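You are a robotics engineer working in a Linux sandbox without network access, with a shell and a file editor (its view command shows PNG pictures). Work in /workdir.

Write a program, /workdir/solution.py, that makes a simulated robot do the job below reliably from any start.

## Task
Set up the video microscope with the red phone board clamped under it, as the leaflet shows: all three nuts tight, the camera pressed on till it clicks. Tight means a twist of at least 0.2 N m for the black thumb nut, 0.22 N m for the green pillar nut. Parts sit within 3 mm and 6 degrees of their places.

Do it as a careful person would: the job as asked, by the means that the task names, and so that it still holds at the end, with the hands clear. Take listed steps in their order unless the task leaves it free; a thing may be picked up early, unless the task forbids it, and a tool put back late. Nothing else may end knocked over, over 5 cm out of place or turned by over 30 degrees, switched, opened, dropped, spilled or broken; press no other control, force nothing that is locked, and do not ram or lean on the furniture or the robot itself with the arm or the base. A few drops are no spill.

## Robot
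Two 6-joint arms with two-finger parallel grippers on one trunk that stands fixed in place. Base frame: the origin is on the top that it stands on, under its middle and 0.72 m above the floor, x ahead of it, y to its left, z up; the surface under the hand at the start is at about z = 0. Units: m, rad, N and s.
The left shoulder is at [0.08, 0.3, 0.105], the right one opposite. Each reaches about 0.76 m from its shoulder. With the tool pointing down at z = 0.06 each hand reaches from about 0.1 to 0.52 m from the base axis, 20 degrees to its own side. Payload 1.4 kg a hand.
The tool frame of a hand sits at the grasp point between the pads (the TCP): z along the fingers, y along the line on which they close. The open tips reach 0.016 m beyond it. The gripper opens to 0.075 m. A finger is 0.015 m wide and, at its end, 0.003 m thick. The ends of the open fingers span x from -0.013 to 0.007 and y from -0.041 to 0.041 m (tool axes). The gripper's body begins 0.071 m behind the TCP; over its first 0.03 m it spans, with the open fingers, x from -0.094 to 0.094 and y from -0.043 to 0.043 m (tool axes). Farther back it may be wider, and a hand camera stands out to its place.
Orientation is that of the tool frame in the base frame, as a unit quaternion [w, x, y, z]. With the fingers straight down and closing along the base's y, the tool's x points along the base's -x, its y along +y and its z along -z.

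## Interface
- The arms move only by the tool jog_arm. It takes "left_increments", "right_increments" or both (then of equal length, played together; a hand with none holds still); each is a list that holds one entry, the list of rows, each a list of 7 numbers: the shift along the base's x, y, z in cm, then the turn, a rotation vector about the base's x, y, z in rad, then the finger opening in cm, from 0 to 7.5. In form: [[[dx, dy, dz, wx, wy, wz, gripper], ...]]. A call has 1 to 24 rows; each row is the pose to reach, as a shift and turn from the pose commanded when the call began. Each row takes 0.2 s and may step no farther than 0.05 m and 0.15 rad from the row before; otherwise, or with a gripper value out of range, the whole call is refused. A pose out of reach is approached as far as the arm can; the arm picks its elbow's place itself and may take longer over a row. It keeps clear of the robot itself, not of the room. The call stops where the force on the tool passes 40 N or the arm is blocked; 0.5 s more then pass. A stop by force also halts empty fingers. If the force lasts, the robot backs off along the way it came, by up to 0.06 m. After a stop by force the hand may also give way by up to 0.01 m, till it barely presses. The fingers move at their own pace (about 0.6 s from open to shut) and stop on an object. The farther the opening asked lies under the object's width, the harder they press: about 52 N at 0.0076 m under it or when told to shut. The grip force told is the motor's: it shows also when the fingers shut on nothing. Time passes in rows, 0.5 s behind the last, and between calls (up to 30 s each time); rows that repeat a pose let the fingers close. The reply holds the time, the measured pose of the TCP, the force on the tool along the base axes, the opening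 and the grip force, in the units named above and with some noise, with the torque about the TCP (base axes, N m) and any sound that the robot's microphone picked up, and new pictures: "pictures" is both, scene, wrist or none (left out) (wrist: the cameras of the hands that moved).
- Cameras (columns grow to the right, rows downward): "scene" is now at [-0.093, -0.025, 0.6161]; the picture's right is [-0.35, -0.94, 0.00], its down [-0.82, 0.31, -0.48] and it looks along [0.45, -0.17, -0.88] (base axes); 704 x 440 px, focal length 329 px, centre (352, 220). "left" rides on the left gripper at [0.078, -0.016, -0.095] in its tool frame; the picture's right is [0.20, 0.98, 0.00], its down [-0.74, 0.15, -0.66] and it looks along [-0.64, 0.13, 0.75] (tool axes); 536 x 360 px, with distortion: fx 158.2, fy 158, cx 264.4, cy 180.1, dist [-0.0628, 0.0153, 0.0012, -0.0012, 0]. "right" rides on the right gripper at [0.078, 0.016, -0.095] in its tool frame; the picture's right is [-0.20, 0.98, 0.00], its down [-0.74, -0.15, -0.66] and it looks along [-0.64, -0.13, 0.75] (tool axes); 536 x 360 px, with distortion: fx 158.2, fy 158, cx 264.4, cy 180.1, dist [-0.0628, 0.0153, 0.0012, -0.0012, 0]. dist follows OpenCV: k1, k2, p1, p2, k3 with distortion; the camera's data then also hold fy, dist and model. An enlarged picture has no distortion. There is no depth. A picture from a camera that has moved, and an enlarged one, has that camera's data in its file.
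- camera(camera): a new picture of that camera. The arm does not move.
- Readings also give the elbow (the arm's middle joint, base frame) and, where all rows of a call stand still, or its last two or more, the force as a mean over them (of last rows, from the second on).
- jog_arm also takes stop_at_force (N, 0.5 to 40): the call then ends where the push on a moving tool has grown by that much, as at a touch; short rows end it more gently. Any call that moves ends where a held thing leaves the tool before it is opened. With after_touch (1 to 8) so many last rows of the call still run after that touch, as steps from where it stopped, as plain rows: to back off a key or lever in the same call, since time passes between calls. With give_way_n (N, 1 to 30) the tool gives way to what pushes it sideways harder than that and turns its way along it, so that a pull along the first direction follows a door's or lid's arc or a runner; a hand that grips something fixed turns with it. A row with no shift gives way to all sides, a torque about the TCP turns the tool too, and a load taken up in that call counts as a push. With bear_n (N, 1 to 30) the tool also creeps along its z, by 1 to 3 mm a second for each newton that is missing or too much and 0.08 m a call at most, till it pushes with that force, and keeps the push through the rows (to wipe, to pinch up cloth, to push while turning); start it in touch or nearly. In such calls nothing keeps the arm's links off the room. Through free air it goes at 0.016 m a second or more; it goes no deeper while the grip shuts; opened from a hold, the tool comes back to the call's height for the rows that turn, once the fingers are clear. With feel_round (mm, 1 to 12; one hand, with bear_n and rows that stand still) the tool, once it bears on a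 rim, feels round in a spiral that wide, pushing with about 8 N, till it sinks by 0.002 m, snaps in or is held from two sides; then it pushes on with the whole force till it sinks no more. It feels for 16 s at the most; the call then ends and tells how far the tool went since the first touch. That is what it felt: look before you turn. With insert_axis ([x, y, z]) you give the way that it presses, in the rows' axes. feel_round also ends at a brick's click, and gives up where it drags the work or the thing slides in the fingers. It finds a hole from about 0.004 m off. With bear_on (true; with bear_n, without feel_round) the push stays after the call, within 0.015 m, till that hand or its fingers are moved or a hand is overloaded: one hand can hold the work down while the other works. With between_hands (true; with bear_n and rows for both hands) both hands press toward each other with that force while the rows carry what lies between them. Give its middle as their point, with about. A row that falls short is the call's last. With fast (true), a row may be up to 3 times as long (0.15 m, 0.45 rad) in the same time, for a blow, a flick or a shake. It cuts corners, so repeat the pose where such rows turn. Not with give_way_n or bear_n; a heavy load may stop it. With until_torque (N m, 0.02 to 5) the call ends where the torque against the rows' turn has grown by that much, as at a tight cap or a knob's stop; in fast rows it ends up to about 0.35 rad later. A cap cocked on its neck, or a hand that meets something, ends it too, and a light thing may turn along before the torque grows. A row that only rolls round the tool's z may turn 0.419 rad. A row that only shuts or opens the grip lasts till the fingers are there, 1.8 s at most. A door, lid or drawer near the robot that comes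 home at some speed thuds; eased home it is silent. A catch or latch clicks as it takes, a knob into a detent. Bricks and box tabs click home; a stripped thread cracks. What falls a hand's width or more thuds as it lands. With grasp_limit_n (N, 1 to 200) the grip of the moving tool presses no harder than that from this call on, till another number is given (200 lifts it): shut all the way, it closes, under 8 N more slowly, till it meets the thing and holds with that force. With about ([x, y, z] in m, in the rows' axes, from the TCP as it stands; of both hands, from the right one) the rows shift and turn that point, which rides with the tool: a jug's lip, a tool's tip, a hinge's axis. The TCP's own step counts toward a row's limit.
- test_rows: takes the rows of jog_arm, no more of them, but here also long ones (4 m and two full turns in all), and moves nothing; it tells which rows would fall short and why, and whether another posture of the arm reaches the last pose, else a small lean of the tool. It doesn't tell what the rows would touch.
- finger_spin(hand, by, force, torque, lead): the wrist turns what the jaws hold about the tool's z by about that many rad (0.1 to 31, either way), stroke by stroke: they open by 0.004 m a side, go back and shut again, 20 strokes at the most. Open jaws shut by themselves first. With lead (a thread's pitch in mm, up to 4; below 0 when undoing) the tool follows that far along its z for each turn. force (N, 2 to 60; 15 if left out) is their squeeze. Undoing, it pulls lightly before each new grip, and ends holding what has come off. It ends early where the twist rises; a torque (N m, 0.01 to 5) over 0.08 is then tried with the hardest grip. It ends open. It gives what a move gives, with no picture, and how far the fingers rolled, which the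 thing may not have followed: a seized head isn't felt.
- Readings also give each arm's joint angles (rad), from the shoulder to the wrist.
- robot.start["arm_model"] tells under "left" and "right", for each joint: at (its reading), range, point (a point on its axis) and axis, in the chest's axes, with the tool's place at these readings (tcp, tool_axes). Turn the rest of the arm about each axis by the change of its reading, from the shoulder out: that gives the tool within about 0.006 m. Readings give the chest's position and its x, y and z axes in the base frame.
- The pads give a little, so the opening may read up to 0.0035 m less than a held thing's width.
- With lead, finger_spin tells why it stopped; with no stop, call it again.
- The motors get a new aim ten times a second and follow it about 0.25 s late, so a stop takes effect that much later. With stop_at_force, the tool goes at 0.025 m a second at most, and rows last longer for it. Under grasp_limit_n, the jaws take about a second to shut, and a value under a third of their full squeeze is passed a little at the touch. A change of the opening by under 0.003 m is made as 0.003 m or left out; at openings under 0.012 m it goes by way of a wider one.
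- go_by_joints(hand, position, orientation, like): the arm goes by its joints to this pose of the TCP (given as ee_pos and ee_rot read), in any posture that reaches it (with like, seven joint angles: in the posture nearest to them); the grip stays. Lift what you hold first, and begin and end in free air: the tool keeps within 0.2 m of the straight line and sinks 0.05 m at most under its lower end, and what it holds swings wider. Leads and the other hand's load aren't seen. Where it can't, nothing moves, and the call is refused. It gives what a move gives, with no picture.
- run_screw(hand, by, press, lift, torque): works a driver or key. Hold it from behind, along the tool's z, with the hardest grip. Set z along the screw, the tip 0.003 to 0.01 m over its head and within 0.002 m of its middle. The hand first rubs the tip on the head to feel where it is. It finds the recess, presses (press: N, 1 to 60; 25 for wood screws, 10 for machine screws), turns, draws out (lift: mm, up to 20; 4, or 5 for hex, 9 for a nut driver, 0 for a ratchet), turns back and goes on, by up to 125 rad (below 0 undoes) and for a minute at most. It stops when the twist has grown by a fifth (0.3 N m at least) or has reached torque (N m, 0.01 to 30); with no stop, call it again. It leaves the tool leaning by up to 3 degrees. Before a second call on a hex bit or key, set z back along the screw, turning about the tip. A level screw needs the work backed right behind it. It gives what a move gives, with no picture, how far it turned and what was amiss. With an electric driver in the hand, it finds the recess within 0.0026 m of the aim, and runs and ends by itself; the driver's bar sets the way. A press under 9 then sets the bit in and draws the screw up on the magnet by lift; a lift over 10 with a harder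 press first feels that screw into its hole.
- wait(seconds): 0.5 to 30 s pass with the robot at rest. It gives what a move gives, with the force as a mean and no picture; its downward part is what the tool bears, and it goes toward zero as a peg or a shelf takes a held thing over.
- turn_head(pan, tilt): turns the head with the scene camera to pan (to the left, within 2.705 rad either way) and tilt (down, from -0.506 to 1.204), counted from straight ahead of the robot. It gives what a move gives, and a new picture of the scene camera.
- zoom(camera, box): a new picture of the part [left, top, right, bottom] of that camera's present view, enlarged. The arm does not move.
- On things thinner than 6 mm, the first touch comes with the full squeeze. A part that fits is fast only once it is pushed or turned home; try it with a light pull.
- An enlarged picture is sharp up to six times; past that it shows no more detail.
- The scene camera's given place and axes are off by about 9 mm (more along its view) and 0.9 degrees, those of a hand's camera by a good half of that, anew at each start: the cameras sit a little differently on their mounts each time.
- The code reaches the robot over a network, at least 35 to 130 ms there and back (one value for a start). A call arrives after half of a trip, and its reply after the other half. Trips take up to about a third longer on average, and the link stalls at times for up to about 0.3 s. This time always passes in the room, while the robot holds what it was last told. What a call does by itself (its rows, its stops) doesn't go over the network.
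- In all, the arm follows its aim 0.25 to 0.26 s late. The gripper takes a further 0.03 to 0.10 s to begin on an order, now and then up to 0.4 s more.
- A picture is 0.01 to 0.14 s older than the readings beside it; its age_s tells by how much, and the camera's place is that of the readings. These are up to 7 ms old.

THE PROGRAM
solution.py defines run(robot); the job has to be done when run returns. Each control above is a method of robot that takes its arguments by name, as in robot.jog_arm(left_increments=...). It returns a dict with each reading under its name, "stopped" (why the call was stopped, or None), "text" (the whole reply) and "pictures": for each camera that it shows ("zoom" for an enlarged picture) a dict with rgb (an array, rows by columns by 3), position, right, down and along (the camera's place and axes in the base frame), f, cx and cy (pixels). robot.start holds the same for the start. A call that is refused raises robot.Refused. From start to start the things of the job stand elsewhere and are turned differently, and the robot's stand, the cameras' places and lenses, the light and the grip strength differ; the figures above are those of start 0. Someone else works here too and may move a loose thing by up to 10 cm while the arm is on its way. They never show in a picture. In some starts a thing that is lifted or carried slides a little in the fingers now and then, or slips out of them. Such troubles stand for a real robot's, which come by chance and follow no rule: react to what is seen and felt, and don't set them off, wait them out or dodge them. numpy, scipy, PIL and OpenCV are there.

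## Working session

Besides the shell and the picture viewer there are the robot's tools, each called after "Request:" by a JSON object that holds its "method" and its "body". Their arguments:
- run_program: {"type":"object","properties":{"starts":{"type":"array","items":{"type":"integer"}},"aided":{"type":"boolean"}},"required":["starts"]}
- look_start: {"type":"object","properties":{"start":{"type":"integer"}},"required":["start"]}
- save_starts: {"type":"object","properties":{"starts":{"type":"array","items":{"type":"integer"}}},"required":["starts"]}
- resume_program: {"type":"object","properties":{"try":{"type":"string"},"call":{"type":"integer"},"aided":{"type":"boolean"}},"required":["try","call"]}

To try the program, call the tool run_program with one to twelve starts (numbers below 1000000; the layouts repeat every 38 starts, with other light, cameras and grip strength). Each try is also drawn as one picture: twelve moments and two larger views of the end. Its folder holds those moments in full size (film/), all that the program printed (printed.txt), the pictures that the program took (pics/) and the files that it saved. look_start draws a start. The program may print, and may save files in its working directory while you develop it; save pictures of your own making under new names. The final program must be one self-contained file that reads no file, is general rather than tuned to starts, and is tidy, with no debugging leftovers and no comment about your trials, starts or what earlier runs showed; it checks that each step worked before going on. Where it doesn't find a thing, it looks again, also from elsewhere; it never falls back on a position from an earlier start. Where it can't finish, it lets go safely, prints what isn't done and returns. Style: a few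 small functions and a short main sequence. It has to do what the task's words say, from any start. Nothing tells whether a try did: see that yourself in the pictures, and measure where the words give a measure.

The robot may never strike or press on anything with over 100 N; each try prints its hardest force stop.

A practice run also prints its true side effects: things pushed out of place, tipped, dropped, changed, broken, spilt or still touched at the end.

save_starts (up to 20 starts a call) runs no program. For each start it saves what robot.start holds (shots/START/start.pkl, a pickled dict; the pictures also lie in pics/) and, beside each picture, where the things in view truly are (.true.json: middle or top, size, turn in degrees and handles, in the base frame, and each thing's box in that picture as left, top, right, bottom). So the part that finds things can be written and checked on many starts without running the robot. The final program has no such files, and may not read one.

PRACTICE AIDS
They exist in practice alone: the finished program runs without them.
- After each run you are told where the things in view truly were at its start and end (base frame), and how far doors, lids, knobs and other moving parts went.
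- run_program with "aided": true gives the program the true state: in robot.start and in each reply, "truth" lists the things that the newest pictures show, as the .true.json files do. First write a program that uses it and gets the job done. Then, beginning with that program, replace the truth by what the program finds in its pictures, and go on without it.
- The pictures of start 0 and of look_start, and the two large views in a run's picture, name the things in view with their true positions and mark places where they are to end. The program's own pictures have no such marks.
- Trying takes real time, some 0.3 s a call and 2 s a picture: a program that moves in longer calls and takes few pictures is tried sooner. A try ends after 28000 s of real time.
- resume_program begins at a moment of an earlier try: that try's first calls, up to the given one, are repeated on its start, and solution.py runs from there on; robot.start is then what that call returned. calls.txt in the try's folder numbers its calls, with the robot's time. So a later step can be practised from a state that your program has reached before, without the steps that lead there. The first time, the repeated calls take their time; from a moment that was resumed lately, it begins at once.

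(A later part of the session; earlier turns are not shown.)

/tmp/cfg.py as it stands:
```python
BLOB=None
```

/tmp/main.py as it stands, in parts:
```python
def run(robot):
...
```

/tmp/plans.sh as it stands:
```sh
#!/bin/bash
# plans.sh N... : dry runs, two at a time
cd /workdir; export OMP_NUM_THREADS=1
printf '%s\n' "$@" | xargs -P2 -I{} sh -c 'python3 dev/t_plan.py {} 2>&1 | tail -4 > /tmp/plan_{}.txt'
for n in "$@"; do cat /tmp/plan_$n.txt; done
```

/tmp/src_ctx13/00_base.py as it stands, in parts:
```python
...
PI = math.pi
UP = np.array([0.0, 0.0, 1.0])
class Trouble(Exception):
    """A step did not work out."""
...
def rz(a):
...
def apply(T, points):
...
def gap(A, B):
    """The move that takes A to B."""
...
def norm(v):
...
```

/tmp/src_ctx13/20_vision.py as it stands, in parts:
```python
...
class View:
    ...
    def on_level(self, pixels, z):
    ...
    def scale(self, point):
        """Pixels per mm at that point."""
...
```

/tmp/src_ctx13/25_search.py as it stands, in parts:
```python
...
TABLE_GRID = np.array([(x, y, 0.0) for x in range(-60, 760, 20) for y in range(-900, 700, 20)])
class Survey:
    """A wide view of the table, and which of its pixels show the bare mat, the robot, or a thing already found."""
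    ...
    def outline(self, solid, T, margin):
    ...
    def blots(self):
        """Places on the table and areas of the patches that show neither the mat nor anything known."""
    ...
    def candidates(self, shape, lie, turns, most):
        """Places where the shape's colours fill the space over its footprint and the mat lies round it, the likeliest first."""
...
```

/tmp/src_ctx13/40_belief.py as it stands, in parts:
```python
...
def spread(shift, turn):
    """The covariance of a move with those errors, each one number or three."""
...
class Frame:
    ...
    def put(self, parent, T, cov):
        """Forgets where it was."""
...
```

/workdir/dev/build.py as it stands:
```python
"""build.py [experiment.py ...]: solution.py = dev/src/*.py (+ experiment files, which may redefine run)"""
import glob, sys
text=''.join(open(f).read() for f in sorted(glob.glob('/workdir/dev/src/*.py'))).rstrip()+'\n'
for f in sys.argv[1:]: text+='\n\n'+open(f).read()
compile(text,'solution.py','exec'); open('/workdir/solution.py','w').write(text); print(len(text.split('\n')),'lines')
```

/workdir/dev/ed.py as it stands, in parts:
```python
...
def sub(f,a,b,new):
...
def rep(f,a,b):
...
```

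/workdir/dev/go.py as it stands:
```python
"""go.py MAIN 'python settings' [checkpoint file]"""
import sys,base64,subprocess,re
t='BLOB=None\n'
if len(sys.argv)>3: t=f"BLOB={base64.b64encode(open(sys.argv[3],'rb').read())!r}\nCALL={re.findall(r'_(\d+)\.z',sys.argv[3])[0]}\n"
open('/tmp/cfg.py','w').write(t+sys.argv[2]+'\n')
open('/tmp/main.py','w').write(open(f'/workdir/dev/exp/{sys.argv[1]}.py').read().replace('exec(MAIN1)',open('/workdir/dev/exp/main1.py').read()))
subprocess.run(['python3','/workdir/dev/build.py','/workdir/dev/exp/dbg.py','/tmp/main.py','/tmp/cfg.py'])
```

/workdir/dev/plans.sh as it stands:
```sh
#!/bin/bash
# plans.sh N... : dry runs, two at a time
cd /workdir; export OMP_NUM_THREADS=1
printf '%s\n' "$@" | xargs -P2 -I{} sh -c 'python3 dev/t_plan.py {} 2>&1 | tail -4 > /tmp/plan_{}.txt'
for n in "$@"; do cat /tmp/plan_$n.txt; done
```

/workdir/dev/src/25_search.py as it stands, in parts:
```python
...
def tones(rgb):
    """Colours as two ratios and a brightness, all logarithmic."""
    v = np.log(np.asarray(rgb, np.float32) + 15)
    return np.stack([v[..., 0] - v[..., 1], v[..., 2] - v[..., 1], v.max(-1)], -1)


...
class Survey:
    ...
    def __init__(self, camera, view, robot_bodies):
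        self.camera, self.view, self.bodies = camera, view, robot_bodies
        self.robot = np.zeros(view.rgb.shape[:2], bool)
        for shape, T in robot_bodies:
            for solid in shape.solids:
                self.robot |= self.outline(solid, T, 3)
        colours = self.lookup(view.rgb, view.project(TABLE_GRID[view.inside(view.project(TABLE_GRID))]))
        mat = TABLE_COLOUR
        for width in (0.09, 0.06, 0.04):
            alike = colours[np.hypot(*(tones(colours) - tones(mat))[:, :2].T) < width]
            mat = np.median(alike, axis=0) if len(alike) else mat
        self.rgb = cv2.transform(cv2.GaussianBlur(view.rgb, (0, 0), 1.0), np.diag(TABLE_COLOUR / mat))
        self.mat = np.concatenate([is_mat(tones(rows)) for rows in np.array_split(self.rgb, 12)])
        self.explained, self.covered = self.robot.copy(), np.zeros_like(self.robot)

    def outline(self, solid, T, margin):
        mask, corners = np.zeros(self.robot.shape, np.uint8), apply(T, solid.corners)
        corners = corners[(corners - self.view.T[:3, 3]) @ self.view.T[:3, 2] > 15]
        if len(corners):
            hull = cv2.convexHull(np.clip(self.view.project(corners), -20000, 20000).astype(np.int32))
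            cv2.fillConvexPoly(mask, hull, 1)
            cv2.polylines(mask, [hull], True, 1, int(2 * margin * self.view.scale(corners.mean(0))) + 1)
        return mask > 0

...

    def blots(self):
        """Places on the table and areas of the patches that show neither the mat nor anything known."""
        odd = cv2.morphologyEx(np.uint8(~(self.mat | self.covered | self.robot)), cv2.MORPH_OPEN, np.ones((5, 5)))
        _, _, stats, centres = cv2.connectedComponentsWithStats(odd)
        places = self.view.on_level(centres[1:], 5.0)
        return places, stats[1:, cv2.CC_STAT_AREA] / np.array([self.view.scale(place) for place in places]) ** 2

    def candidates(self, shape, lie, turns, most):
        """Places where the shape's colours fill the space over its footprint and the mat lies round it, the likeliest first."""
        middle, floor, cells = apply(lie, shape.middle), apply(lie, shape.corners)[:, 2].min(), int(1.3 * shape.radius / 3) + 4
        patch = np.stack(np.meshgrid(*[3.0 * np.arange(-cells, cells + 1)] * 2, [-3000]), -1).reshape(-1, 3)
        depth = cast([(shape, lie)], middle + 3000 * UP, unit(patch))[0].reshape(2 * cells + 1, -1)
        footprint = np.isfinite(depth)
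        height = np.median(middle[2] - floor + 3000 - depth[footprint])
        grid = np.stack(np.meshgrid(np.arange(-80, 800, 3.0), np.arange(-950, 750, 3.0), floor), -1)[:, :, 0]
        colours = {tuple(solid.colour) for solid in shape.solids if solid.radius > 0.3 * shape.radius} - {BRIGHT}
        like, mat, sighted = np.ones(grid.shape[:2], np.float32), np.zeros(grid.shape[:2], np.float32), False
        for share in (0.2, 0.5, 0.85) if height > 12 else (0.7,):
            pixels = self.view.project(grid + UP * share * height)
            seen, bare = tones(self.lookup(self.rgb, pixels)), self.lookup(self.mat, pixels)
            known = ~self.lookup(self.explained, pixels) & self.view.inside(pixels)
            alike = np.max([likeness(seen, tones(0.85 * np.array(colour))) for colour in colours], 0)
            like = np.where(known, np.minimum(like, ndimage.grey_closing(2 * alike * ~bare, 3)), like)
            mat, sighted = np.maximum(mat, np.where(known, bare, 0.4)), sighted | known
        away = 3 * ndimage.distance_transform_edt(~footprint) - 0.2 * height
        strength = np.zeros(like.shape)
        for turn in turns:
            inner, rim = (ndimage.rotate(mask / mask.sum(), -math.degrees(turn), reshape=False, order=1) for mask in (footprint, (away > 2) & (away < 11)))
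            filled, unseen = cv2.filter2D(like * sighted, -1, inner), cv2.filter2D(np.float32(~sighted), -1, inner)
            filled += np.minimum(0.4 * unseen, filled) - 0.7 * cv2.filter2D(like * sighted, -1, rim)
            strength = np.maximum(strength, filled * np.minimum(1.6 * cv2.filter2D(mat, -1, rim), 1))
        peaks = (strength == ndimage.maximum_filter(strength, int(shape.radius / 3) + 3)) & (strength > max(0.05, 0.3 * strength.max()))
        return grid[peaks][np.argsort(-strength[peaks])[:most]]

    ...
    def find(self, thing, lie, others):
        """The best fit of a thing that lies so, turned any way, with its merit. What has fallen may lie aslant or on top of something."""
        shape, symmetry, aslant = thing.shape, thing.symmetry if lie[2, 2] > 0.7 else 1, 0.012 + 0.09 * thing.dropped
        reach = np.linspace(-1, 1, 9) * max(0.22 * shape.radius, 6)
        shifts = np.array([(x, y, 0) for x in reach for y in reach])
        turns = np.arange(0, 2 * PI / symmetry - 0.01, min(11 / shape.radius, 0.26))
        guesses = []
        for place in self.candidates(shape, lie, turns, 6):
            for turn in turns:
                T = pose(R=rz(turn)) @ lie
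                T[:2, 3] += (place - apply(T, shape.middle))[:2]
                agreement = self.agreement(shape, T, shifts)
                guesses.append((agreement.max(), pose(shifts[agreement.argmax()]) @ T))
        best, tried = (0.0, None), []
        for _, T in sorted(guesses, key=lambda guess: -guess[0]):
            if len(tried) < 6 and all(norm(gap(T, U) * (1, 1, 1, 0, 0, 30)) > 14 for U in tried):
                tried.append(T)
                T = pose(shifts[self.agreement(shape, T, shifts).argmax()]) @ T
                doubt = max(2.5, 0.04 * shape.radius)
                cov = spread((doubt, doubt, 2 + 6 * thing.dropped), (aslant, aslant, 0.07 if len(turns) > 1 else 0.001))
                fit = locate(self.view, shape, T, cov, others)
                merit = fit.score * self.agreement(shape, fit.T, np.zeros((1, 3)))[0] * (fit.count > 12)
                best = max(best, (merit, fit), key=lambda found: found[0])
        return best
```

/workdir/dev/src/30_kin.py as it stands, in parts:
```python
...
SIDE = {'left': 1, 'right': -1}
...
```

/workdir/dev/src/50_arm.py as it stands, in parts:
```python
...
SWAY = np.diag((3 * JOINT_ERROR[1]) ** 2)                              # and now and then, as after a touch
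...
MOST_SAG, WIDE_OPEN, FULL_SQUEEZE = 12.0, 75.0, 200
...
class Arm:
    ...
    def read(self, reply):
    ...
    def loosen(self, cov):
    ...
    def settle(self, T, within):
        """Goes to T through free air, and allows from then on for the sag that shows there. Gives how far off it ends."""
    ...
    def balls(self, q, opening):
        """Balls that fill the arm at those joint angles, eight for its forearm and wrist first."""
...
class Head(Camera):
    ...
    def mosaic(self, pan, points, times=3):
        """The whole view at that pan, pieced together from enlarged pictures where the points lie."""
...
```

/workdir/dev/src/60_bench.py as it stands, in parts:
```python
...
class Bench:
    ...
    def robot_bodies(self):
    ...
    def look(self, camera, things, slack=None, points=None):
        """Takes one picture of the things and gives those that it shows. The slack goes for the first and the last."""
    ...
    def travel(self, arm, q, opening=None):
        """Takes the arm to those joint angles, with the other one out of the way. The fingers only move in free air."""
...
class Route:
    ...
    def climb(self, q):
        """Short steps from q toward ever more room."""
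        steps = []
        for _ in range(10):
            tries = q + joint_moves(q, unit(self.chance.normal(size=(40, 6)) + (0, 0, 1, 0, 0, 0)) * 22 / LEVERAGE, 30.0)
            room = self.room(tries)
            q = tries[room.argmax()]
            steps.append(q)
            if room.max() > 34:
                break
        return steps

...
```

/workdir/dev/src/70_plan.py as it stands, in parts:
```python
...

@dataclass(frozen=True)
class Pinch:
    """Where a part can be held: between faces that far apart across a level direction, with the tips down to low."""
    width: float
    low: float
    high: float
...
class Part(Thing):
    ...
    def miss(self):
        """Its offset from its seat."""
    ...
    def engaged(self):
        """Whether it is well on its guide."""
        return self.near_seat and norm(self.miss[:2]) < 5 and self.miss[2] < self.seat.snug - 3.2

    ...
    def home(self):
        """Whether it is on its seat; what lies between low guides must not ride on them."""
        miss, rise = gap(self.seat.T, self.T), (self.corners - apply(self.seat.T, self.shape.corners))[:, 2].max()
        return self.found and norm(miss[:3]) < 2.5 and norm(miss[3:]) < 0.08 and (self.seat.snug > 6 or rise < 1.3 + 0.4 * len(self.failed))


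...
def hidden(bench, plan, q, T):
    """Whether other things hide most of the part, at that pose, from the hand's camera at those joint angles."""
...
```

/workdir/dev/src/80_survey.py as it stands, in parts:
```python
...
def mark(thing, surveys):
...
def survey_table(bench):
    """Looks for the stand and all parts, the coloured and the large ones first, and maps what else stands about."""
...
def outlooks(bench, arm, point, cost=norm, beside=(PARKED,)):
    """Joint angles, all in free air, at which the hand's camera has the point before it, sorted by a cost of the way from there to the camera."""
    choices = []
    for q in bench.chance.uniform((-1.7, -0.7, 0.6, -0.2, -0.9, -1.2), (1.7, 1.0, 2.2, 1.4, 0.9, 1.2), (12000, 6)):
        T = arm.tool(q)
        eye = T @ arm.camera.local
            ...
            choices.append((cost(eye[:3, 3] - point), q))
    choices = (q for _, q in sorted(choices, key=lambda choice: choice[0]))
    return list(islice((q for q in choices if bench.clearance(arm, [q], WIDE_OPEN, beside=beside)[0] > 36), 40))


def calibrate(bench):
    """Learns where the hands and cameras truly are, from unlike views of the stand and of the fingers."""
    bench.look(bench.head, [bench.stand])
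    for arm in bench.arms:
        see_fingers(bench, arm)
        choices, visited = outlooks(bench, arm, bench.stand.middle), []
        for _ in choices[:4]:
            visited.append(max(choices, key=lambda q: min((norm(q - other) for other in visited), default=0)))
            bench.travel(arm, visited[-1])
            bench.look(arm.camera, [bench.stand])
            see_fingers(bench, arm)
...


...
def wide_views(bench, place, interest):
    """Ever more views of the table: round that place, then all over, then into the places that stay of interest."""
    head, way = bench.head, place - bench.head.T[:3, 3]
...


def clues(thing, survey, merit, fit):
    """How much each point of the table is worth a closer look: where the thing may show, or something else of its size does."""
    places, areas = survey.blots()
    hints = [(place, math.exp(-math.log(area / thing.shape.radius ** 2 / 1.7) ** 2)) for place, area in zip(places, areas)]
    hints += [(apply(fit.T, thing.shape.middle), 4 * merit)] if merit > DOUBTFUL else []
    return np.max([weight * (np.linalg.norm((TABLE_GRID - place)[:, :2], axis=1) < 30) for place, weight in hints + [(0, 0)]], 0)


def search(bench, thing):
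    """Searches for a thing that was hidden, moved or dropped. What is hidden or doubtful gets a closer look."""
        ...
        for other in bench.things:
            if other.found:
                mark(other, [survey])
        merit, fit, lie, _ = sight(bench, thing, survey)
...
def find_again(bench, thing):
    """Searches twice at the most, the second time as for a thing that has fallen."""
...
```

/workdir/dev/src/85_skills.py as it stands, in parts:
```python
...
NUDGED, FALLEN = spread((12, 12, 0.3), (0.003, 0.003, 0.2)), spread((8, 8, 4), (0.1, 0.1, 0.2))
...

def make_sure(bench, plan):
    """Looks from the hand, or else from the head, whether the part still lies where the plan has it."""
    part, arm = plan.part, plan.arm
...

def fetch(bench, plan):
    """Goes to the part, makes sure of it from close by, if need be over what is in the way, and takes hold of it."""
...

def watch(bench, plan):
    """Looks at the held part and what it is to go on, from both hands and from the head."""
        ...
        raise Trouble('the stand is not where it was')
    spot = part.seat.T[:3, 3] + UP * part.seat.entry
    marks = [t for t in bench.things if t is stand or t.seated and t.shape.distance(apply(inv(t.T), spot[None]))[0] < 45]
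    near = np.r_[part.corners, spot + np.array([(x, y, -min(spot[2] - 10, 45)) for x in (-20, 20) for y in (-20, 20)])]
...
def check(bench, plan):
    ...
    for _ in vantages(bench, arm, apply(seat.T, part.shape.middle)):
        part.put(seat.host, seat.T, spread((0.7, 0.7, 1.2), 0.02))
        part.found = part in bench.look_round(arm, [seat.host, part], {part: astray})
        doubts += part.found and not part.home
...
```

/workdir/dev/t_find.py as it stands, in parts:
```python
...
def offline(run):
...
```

View /workdir/m.png

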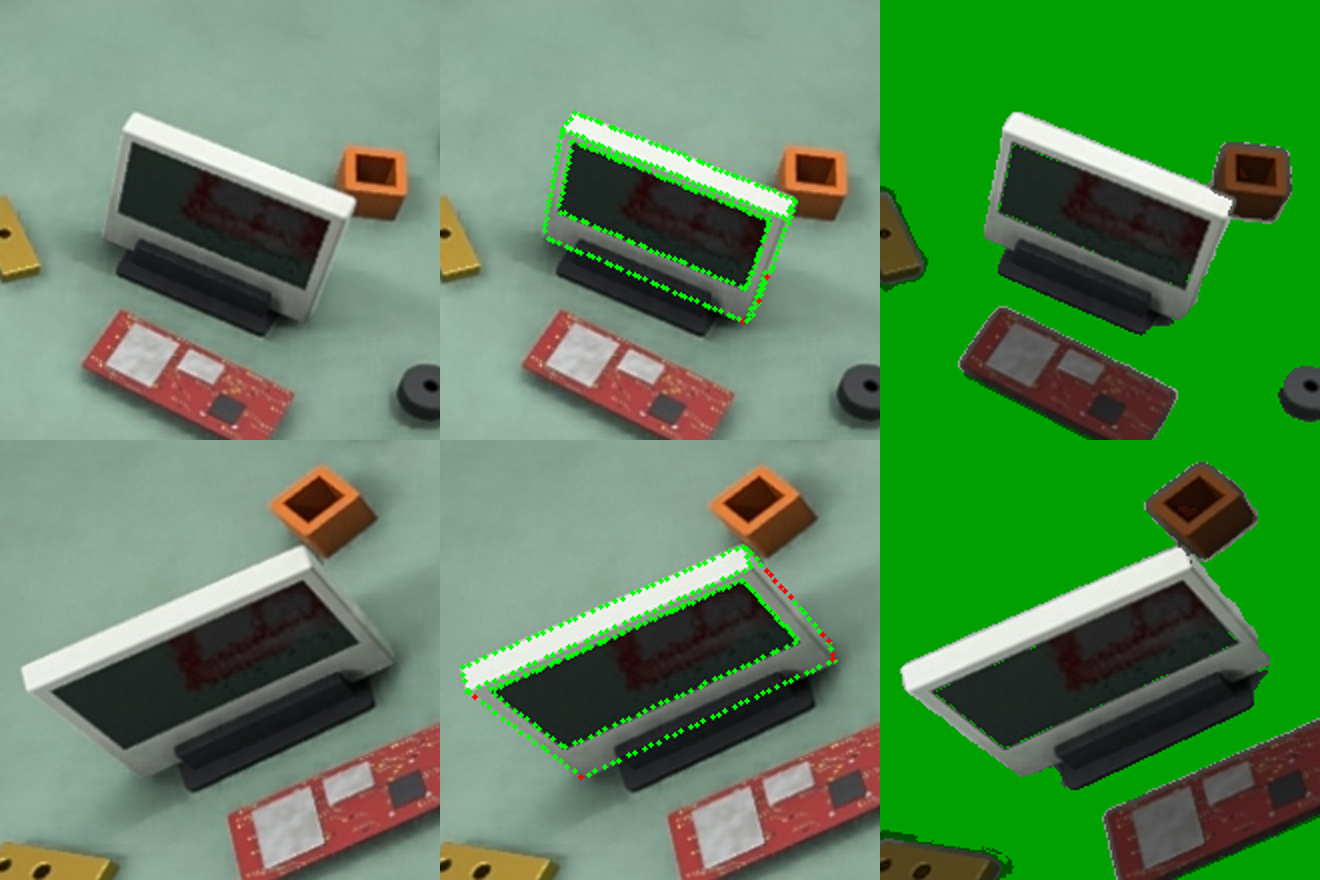

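```bash
cd /workdir; cp -r dev/src /tmp/src_ctx14; cat dev/ed.py; python3 - <<'EOF'
exec(open('/workdir/dev/ed.py').read())
rep('25','''        self.robot = np.zeros(view.rgb.shape[:2], bool)
        for shape, T in robot_bodies:
            for solid in shape.solids:
                self.robot |= self.outline(solid, T, 3)
''','')
rep('25','''        self.explained, self.covered = self.robot.copy(), np.zeros_like(self.robot)
''','''        self.robot, self.covered = np.zeros_like(self.mat), np.zeros_like(self.mat)
        for shape, T in robot_bodies:
            for solid in shape.solids:
                self.robot |= self.outline(solid, T, 3)
        _, labels, stats, _ = cv2.connectedComponentsWithStats(np.uint8(self.robot & ~self.mat))
        self.robot &= (stats[:, cv2.CC_STAT_AREA] > 0.02 * labels.size)[labels]          # a small patch beside a link is no part of it
        self.explained = self.robot & ~self.mat
''')
rep('25','np.zeros(self.robot.shape, np.uint8)','np.zeros(self.mat.shape, np.uint8)')
sub('25','    def blots(self):','    def candidates','''    def blots(self, shape, height):
        """Places at that height of the patches that show neither the mat nor anything known, and how well their sizes suit the shape."""
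        odd = cv2.morphologyEx(np.uint8(~(self.mat | self.covered | self.robot)), cv2.MORPH_OPEN, np.ones((5, 5)))
        _, _, stats, centres = cv2.connectedComponentsWithStats(odd)
        places = self.view.on_level(centres[1:], height)
        areas = stats[1:, cv2.CC_STAT_AREA] / np.array([self.view.scale(place) for place in places]) ** 2
        return places, np.exp(-np.log(areas / shape.radius ** 2 / 1.5) ** 2)

''')
rep('25','''        guesses = []
        for place in self.candidates(shape, lie, turns, 6):
''','''        blots, suits = self.blots(shape, apply(lie, shape.middle)[2])
        guesses = []
        for place in (*self.candidates(shape, lie, turns, 5), *blots[np.argsort(-suits)[:min(3, (suits > 0.4).sum())]]):
''')
sub('80','    places, areas = survey.blots()','    hints += ','''    hints = list(zip(*survey.blots(thing.shape, 5.0)))
''')
rep('80','''    for _ in range(10):
        if interest.any():''','''    for arm in bench.arms:
        behind = TABLE_GRID[(TABLE_GRID[:, 0] < 250) & (TABLE_GRID[:, 1] * SIDE[arm.hand] > 250)]
        for q in outlooks(bench, arm, 300 * rz(0)[0])[:1]:
            bench.travel(arm, q)
            yield Survey(head, head.mosaic(1.1 * SIDE[arm.hand], behind), bench.robot_bodies())
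    for _ in range(10):
        if interest.any():''')
rep('80','outlooks(bench, arm, 300 * rz(0)[0])','outlooks(bench, arm, np.array([300.0, 0, 0]))')
rep('80','"""Ever more views of the table: round that place, then all over, then into the places that stay of interest."""','"""Ever more views of the table: round that place, all over, behind the arms, and into the places that stay of interest."""')
rep('80','''    choices = (q for _, q in sorted(choices, key=lambda choice: choice[0]))
''','''    choices = (q for _, q in sorted(choices, key=lambda choice: choice[0]) if (arm.balls(q, WIDE_OPEN) @ (0, 0, 1, -1)).min() > 92)
''')
rep('90','''        calibrate(bench)
''','''        calibrate(bench)
        for part in bench.parts:
            if not part.found:
                search(bench, part)
''')
# stand, engaged, home, make_sure
sub('85','def watch(bench, plan):','    spot = part.seat.T[:3, 3] + UP * part.seat.entry\n    marks','''def see_stand(bench, arm):
    """Tells whether the stand, which slides easily, shows to the idle hand or the head, or else to the working hand."""
    stand = bench.stand
    stand.loosen(spread((0.1, 0.1, 0), (0, 0, 0.001)))
    seen = bench.look(arm.other.camera, [stand], {stand: NUDGED / 4, arm.other: SWAY}) + bench.look(bench.head, [stand], {stand: NUDGED / 4})
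    return bool(seen or bench.look(arm.camera, [stand]))


def watch(bench, plan):
    """Looks at the held part and what it is to go on, from both hands and from the head."""
    part, arm, stand = plan.part, plan.arm, bench.stand
    if not see_stand(bench, arm):
        stand.astray = True
        raise Trouble('the stand is not where it was')
''')
EOF
grep -n "found" dev/src/*.py | grep -i stand
```

```text
def P(f): return f if '/' in f else next(__import__('glob').iglob('/workdir/dev/src/'+f+'*'))
def sub(f,a,b,new):
    f=P(f); s=open(f).read(); assert s.count(a)==1,(f,a,s.count(a)); i=s.index(a); j=s.index(b,i+1) if b else len(s); open(f,'w').write(s[:i]+new+s[j:])
def rep(f,a,b):
    f=P(f); s=open(f).read(); assert s.count(a)==1,(f,a,s.count(a)); open(f,'w').write(s.replace(a,b))
dev/src/90_main.py:29:        if not thing.found and (thing.mapped or thing in (bench.stand, part) or part.shape is BRACKET):
dev/src/90_main.py:109:        if not bench.stand.found:
```

```bash
cd /workdir; python3 - <<'EOF'
exec(open('/workdir/dev/ed.py').read())
sub('85','def see_stand(bench, arm):','    spot = part.seat.T[:3, 3] + UP * part.seat.entry\n    marks','''def see_stand(bench, arm):
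    """Makes sure of the stand, which slides easily, from the idle hand and the head, or else from the working hand."""
    stand = bench.stand
    stand.loosen(spread((0.1, 0.1, 0), (0, 0, 0.001)))
    seen = bench.look(arm.other.camera, [stand], {stand: NUDGED / 4, arm.other: SWAY}) + bench.look(bench.head, [stand], {stand: NUDGED / 4})
    if not (seen or bench.look(arm.camera, [stand], {stand: NUDGED / 4})):
        find_again(bench, stand)
        raise Trouble('the stand has shifted')


def watch(bench, plan):
    """Looks at the held part and what it is to go on, from both hands and from the head."""
    part, arm, stand = plan.part, plan.arm, bench.stand
    see_stand(bench, arm)
''')
rep('85','''        part.put(seat.host, seat.T, spread((0.7, 0.7, 1.2), 0.02))
''','''        see_stand(bench, arm)
        part.put(seat.host, seat.T, spread((0.7, 0.7, 1.2), 0.02))
''')
rep('80','''            if other.found:
                mark(other, [survey])''','''            if other.found and other is not thing:
                mark(other, [survey])''')
rep('70','return self.near_seat and norm(self.miss[:2]) < 5 and self.miss[2] < self.seat.snug - 3.2','return self.near_seat and self.miss[2] < self.seat.snug - 3.2')
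sub('70','        miss, rise = gap(self.seat.T, self.T)','\n\n\n@dataclass\nclass Plan','''        miss, leniency = gap(self.seat.T, self.T), 0.4 * len(self.failed)
        if self.seat.snug > 6:
            return self.found and norm(miss[:3]) < 2.5 + leniency and norm(miss[3:]) < 0.08 + leniency / 30
        rise = (self.corners - apply(self.seat.T, self.shape.corners))[:, 2].max()
        return self.found and norm(miss[:3]) < 2.5 and norm(miss[3:]) < 0.08 and rise < 1.3 + leniency''')
sub('85','def make_sure(bench, plan):','def fetch','''def make_sure(bench, plan, margin=12):
    """Looks from the hand, or else from the head, whether the part still lies where the plan has it."""
    part, arm = plan.part, plan.arm
    part.loosen(spread((1, 1, 0), (0, 0, 0.02)))
    slack, round_it = {part: FALLEN if part.dropped else NUDGED}, np.concatenate([part.corners + margin * rz(k * PI / 2)[0] for k in range(4)])
    if hidden(bench, plan, arm.q, part.T):
        bench.look(bench.head, [part], slack, round_it)
    else:
        part.found = bool(bench.look(arm.camera, [part], {**slack, arm: SWAY}, round_it))
    if not part.found or norm(gap(part.origin @ plan.grasp, part.T @ plan.grasp)[:3]) > 12:
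        plan.blameless = part.found
        raise Trouble(f'the {part.name} is not where it was')


''')
rep('85','''        make_sure(bench, plan)
        if arm.settle(backed''','''        make_sure(bench, plan, distance)
        if arm.settle(backed''')
rep('85','        plan.blameless = part.found\n','        bench.plan = None if part.found else plan\n')
EOF
export OMP_NUM_THREADS=1; (python3 dev/t_find.py runs/045_start14 runs/045_start5 runs/045_start13 runs/045_start17 & python3 dev/t_find.py runs/045_start1 runs/045_start11 runs/045_start18 runs/045_start19; wait)
```

```text
045_start1 71s came 46
045_start14 73s lamp 51, focu 43
045_start11 58s thum 13!MISSED(295,sc0.36), focu 48, came 49
045_start5 74s focu 30!MISSED(5,sc0.80), brac 10!MISSED(147,sc0.30), wash 48, came 50
045_start18 82s 
045_start13 85s wash 39!MISSED(3,sc1.00)
045_start19 82s 
045_start17 81s focu 41!MISSED(4,sc0.76)
```

```bash
cd /workdir; export OMP_NUM_THREADS=1; grep -h "DONE\|WALL" runs/045_start*/dbg.txt; cat > /tmp/prof.py <<'EOF'
import cProfile,pstats,sys
sys.argv=['x']
exec(open('/workdir/dev/t_find.py').read().split("if __name__")[0])
b,parts,truth=offline('runs/045_start19')
cProfile.run('survey_table(b)','/tmp/p.out'); pstats.Stats('/tmp/p.out').sort_stats('cumtime').print_stats(22)
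EOF
python3 /tmp/prof.py | tail -28 | cut -c1-150
```

```text
[0 0s] WALL 13:07:31
[0 0s] WALL 13:07:31
[0 0s] WALL 13:07:40
[1065 2026s] DONE cpu 325 13:52:38
[0 0s] WALL 13:07:31
[0 0s] WALL 13:07:40
[1100 2010s] DONE cpu 313 13:52:58
[0 0s] WALL 13:07:31
[939 1753s] DONE cpu 251 13:46:23
[0 0s] WALL 13:07:40
[1147 2146s] DONE cpu 334 13:53:38
[0 0s] WALL 13:07:40
   Ordered by: cumulative time
   List reduced from 467 to 22 due to restriction <22>

   ncalls  tottime  percall  cumtime  percall filename:lineno(function)
        1    0.000    0.000   86.541   86.541 {built-in method builtins.exec}
        1    0.000    0.000   86.541   86.541 <string>:1(<module>)
        1    0.001    0.001   86.541   86.541 /workdir/dev/src/80_survey.py:69(survey_table)
16478/768    0.022    0.000   82.888    0.108 {built-in method builtins.max}
       51    0.000    0.000   82.887    1.625 /workdir/dev/src/80_survey.py:73(<genexpr>)
       34    0.001    0.000   82.887    2.438 /workdir/dev/src/80_survey.py:22(sight)
       34    0.005    0.000   82.881    2.438 <string>:53(find)
       34    0.279    0.008   82.861    2.437 /workdir/dev/src/25_search.py:117(find)
       34    2.955    0.087   41.928    1.233 /workdir/dev/src/25_search.py:73(candidates)
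     3024   32.623    0.011   32.623    0.011 {filter2D}
     5827    2.680    0.000   32.074    0.006 /workdir/dev/src/25_search.py:100(agreement)
   228340   11.151    0.000   11.151    0.000 {method 'reduce' of 'numpy.ufunc' objects}
    17839    6.234    0.000   11.039    0.001 /workdir/dev/src/25_search.py:61(lookup)
      213    0.003    0.000    7.968    0.037 <string>:34(locate)
      213    0.005    0.000    7.965    0.037 /workdir/dev/src/20_vision.py:167(locate)
    12190    0.808    0.000    7.619    0.001 /workdir/dev/src/25_search.py:3(tones)
     6492    2.066    0.000    7.252    0.001 /workdir/dev/src/10_solid.py:111(cast)
    72884    0.074    0.000    7.150    0.000 {method 'max' of 'numpy.ndarray' objects}
      213    0.198    0.001    4.104    0.019 /workdir/dev/src/20_vision.py:141(refine)
    40337    0.510    0.000    3.968    0.000 /workdir/dev/src/10_solid.py:52(hit)
```

```bash
cd /workdir; export OMP_NUM_THREADS=1; python3 - <<'EOF'
exec(open('/workdir/dev/ed.py').read())
rep('25','''    v = np.log(np.asarray(rgb, np.float32) + 15)
    return np.stack([v[..., 0] - v[..., 1], v[..., 2] - v[..., 1], v.max(-1)], -1)''','''    red, green, blue = np.moveaxis(np.log(np.asarray(rgb, np.float32) + 15), -1, 0)
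    return np.stack([red - green, blue - green, np.maximum(np.maximum(red, green), blue)], -1)''')
EOF
cat dev/t_plan.py; cat dev/mock.py; python3 -m pyflakes --version; (timeout 560 dev/plans.sh 4 6)
```

```text
# offline kinematic dry run: t_plan.py N...  (views from runs/035_startN or the newest run of that start; cached in dev/cache)
import sys; ARGS=sys.argv[1:]; __name__='x'
exec(open('/workdir/dev/t_find.py').read())
def state(n):
    f=f'/workdir/dev/cache/{n}.z'
    if not os.path.exists(f):
        b,parts,truth=offline(os.path.dirname(sorted(glob.glob(f'runs/*_start{n}/views.pkl'))[-1])); survey_table(b); del b.head.mosaic
        for p in parts:
            c=[T for k,T in truth if k==key_of(p)]
            if p.found and c:
                T=min(c,key=lambda T:norm(T[:3,3]-p.T[:3,3])); b.belief.observe(p.slope()[:2],np.eye(2)/2,(T[:2,3]-p.T[:2,3])/2)
        shift=np.zeros(3)
        import json
        for fn in glob.glob(f'/workdir/shots/{n}/pics/*.true.json'): truth+=[truth_pose(t) for t in json.load(open(fn))['things'] if t['name'] in TRUTH]
        for p in parts:
            c=[T for k,T in truth if k==key_of(p) and not any(q.found and key_of(q)==k and norm(q.T[:3,3]-T[:3,3])<35 for q in parts)]
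            if not p.found and c: p.put(None,pose(shift)@c[0],spread(1,0.01)); p.found=p.mapped=True; mark(p,b.surveys)
        b.clutter=Clutter(b.surveys); b.robot=None
        for x in (*b.arms,b.head,*[a.camera for a in b.arms]): x.robot=None
        os.chdir('/tmp'); save('c',(b,b.stand,parts)); os.chdir('/workdir'); os.system(f'mv /tmp/ck_c_0.z {f}')
    r=Rob(); r.start=pickle.load(open('/workdir/shots/0/start.pkl','rb')); init=Clutter.__init__
    b,_,parts=restore(r,base64.b64encode(open(f,'rb').read())); Clutter.__init__=init
    for a in b.arms: a.reading=a.aim=PARKED.copy(); a.errors[:]=0
    return b,parts
def dry():
    global screw_down,print,choose,check,tamp,wiggle
    def send(s,path,**k):
        for a,c in zip([s.target]+list(path),path):
            g=gap(s.tool(a),s.tool(c))
            if norm(g[:3])>50 or norm(g[3:])>0.15: OUT.append(f'!ROW({norm(g[:3]):.0f},{norm(g[3:]):.2f})')
        if len(path): s.reading=s.aim=path[-1]-s.offset
        D.rows+=len(path)+3; s.width=s.opening or s.width; s.clicked=True
    def grip(s,o,*a): s.opening=o; s.width=o or D.plan.pinch.width-1.5
    Arm.send,Arm.grip,Arm.settle=send,grip,_settle; Bench.look=lambda s,c,things,*a:things
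    def screw_down(plan): plan.part.loose=False
    def print(*a): OUT.append('!'+str(a[0]).replace('; trying again','')[:60])
    _c=choose; _a=attend
    def att(b,pl):
        t=time.time(); _a(b,pl); o=pl.arm.other; w=o.camera.T[:3,3]-pl.part.seat.T[:3,3]-UP*pl.part.seat.entry
        if os.environ.get('ATT'): OUT.append('!parked' if np.abs(o.q-PARKED).max()<.1 else f'+{key_of(pl.part)[:3]} {norm(w):.0f}/{math.degrees(math.asin(unit(w)[2])):.0f} {time.time()-t:.0f}s')
    globals()['attend']=att
    def choose(b,p):
        t=time.time(); D.plan=pl=_c(b,p); t=time.time()-t; q=pl.part
        OUT.append(('' if q is p else '+')+f"{key_of(q)[:4]} {pl.arm.hand[0]}{q.pinches.index(pl.pinch)}t{math.degrees(math.asin(-pl.grasp[2,0])):.0f}"+(f'k{math.degrees(pl.skew):.0f}' if pl.skew else '')+(f'd{pl.drop:.0f}' if pl.drop else '')+(f's{math.degrees(pl.sweep):.0f}' if 0<pl.sweep<1.2 else '')+(f' c{pl.cost:.1f}' if pl.cost>2.2 else '')+(' VIA' if pl.stopover is not None else '')+(f' [{t:.0f}s]' if t>25 else '')); return pl
    def check(b,pl): p=pl.part; p.put(p.seat.host,p.seat.T,spread(.3,.003)); p.seated=p.found=True
if ARGS:
    S=[(n,state(n)) for n in ARGS]; dry(); import builtins
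    for n,(b,parts) in S:
        OUT=[]; t0=time.time(); D.rows=0
        for p in parts:
            try:
                if not p.found: OUT.append(key_of(p)+' unknown'); raise Trouble('')
                install(b,p)
            except (Trouble,Hopeless) as t: OUT.append('!!'+str(t)); p.put(p.seat.host,p.seat.T,spread(.3,.003)); p.seated=p.found=True; [setattr(a,'held',None) for a in b.arms]
        out=[o for k,o in enumerate(OUT) if o not in OUT[max(k-2,0):k]]
        builtins.print(n,b.stand.T[:2,3].round(),f'{math.degrees(yaw_of(b.stand.T)):.0f}deg {time.time()-t0:.0f}s rows {D.rows}:',', '.join(o for o in out if os.environ.get('ALL') or re.search(r'[!+[]|VIA| c|k-?\d|t-[3-9]|t70',o)),flush=True)
# offline bench from a saved start (no pictures used); stand from dev/stands.json
exec(open('/workdir/dev/truth.py').read())
NAMES={'teal cradle':'cradle','red phone board':'board','gold clamp':'clamp','thumb nut':'nut','long spacer':'long','ring lamp':'lamp','orange spacer':'short','focus arm':'focus','monitor bracket':'bracket','washer':'washer','green nut':'green','zoom lens':'lens','blue camera':'camera','monitor':'monitor','stand':'stand','monitor holder':'holder'}
def short(p): return NAMES[p.name.replace('left ','').replace('right ','')]
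class NoClutter:
    def distance(s,p): return np.full(len(p),100.)
class Rob: pass
def mock(n,standT):
    r=Rob(); r.start=pickle.load(open(f'/workdir/shots/{n}/start.pkl','rb')); b=Bench(r); b.clutter=NoClutter(); stand,parts=kit(b)
    for a in b.arms: a.reading=a.aim=PARKED.copy()
    T={}
    for f in glob.glob(f'/workdir/shots/{n}/pics/*.true.json'):
        for t in json.load(open(f))['things']:
            if t['name'] in TRUTH: T[t['name'],tuple(t['centre'])]=truth_pose(t)
    T=list(T.values()); stand.local=standT; stand.found=True
    for p in parts:
        for k,(nm,U) in enumerate(T):
            if nm==short(p): p.local=U; p.found=True; T.pop(k); break
    return b,stand,parts
4 [ 278. -136.] 0deg 211s rows 6531: +moni r3t40 VIA, oran l0t50k14 c3.2 VIA, brac r0t0 VIA, !there is no clear way for the arm
6 [277. -86.] 0deg 345s rows 7015: !there is no clear way for the arm, clam l0t50k14 c2.3 VIA, thum l0t-40 VIA, focu r0t0 VIA, moni r0t50 VIA
python3.13: No module named pyflakes
```

```bash
cd /workdir; python3 dev/go.py main1 "TODO=range(16); TROUBLES=25"; python3 -c "import ast;ast.parse(open('solution.py').read())"
```

```text
2628 lines
```

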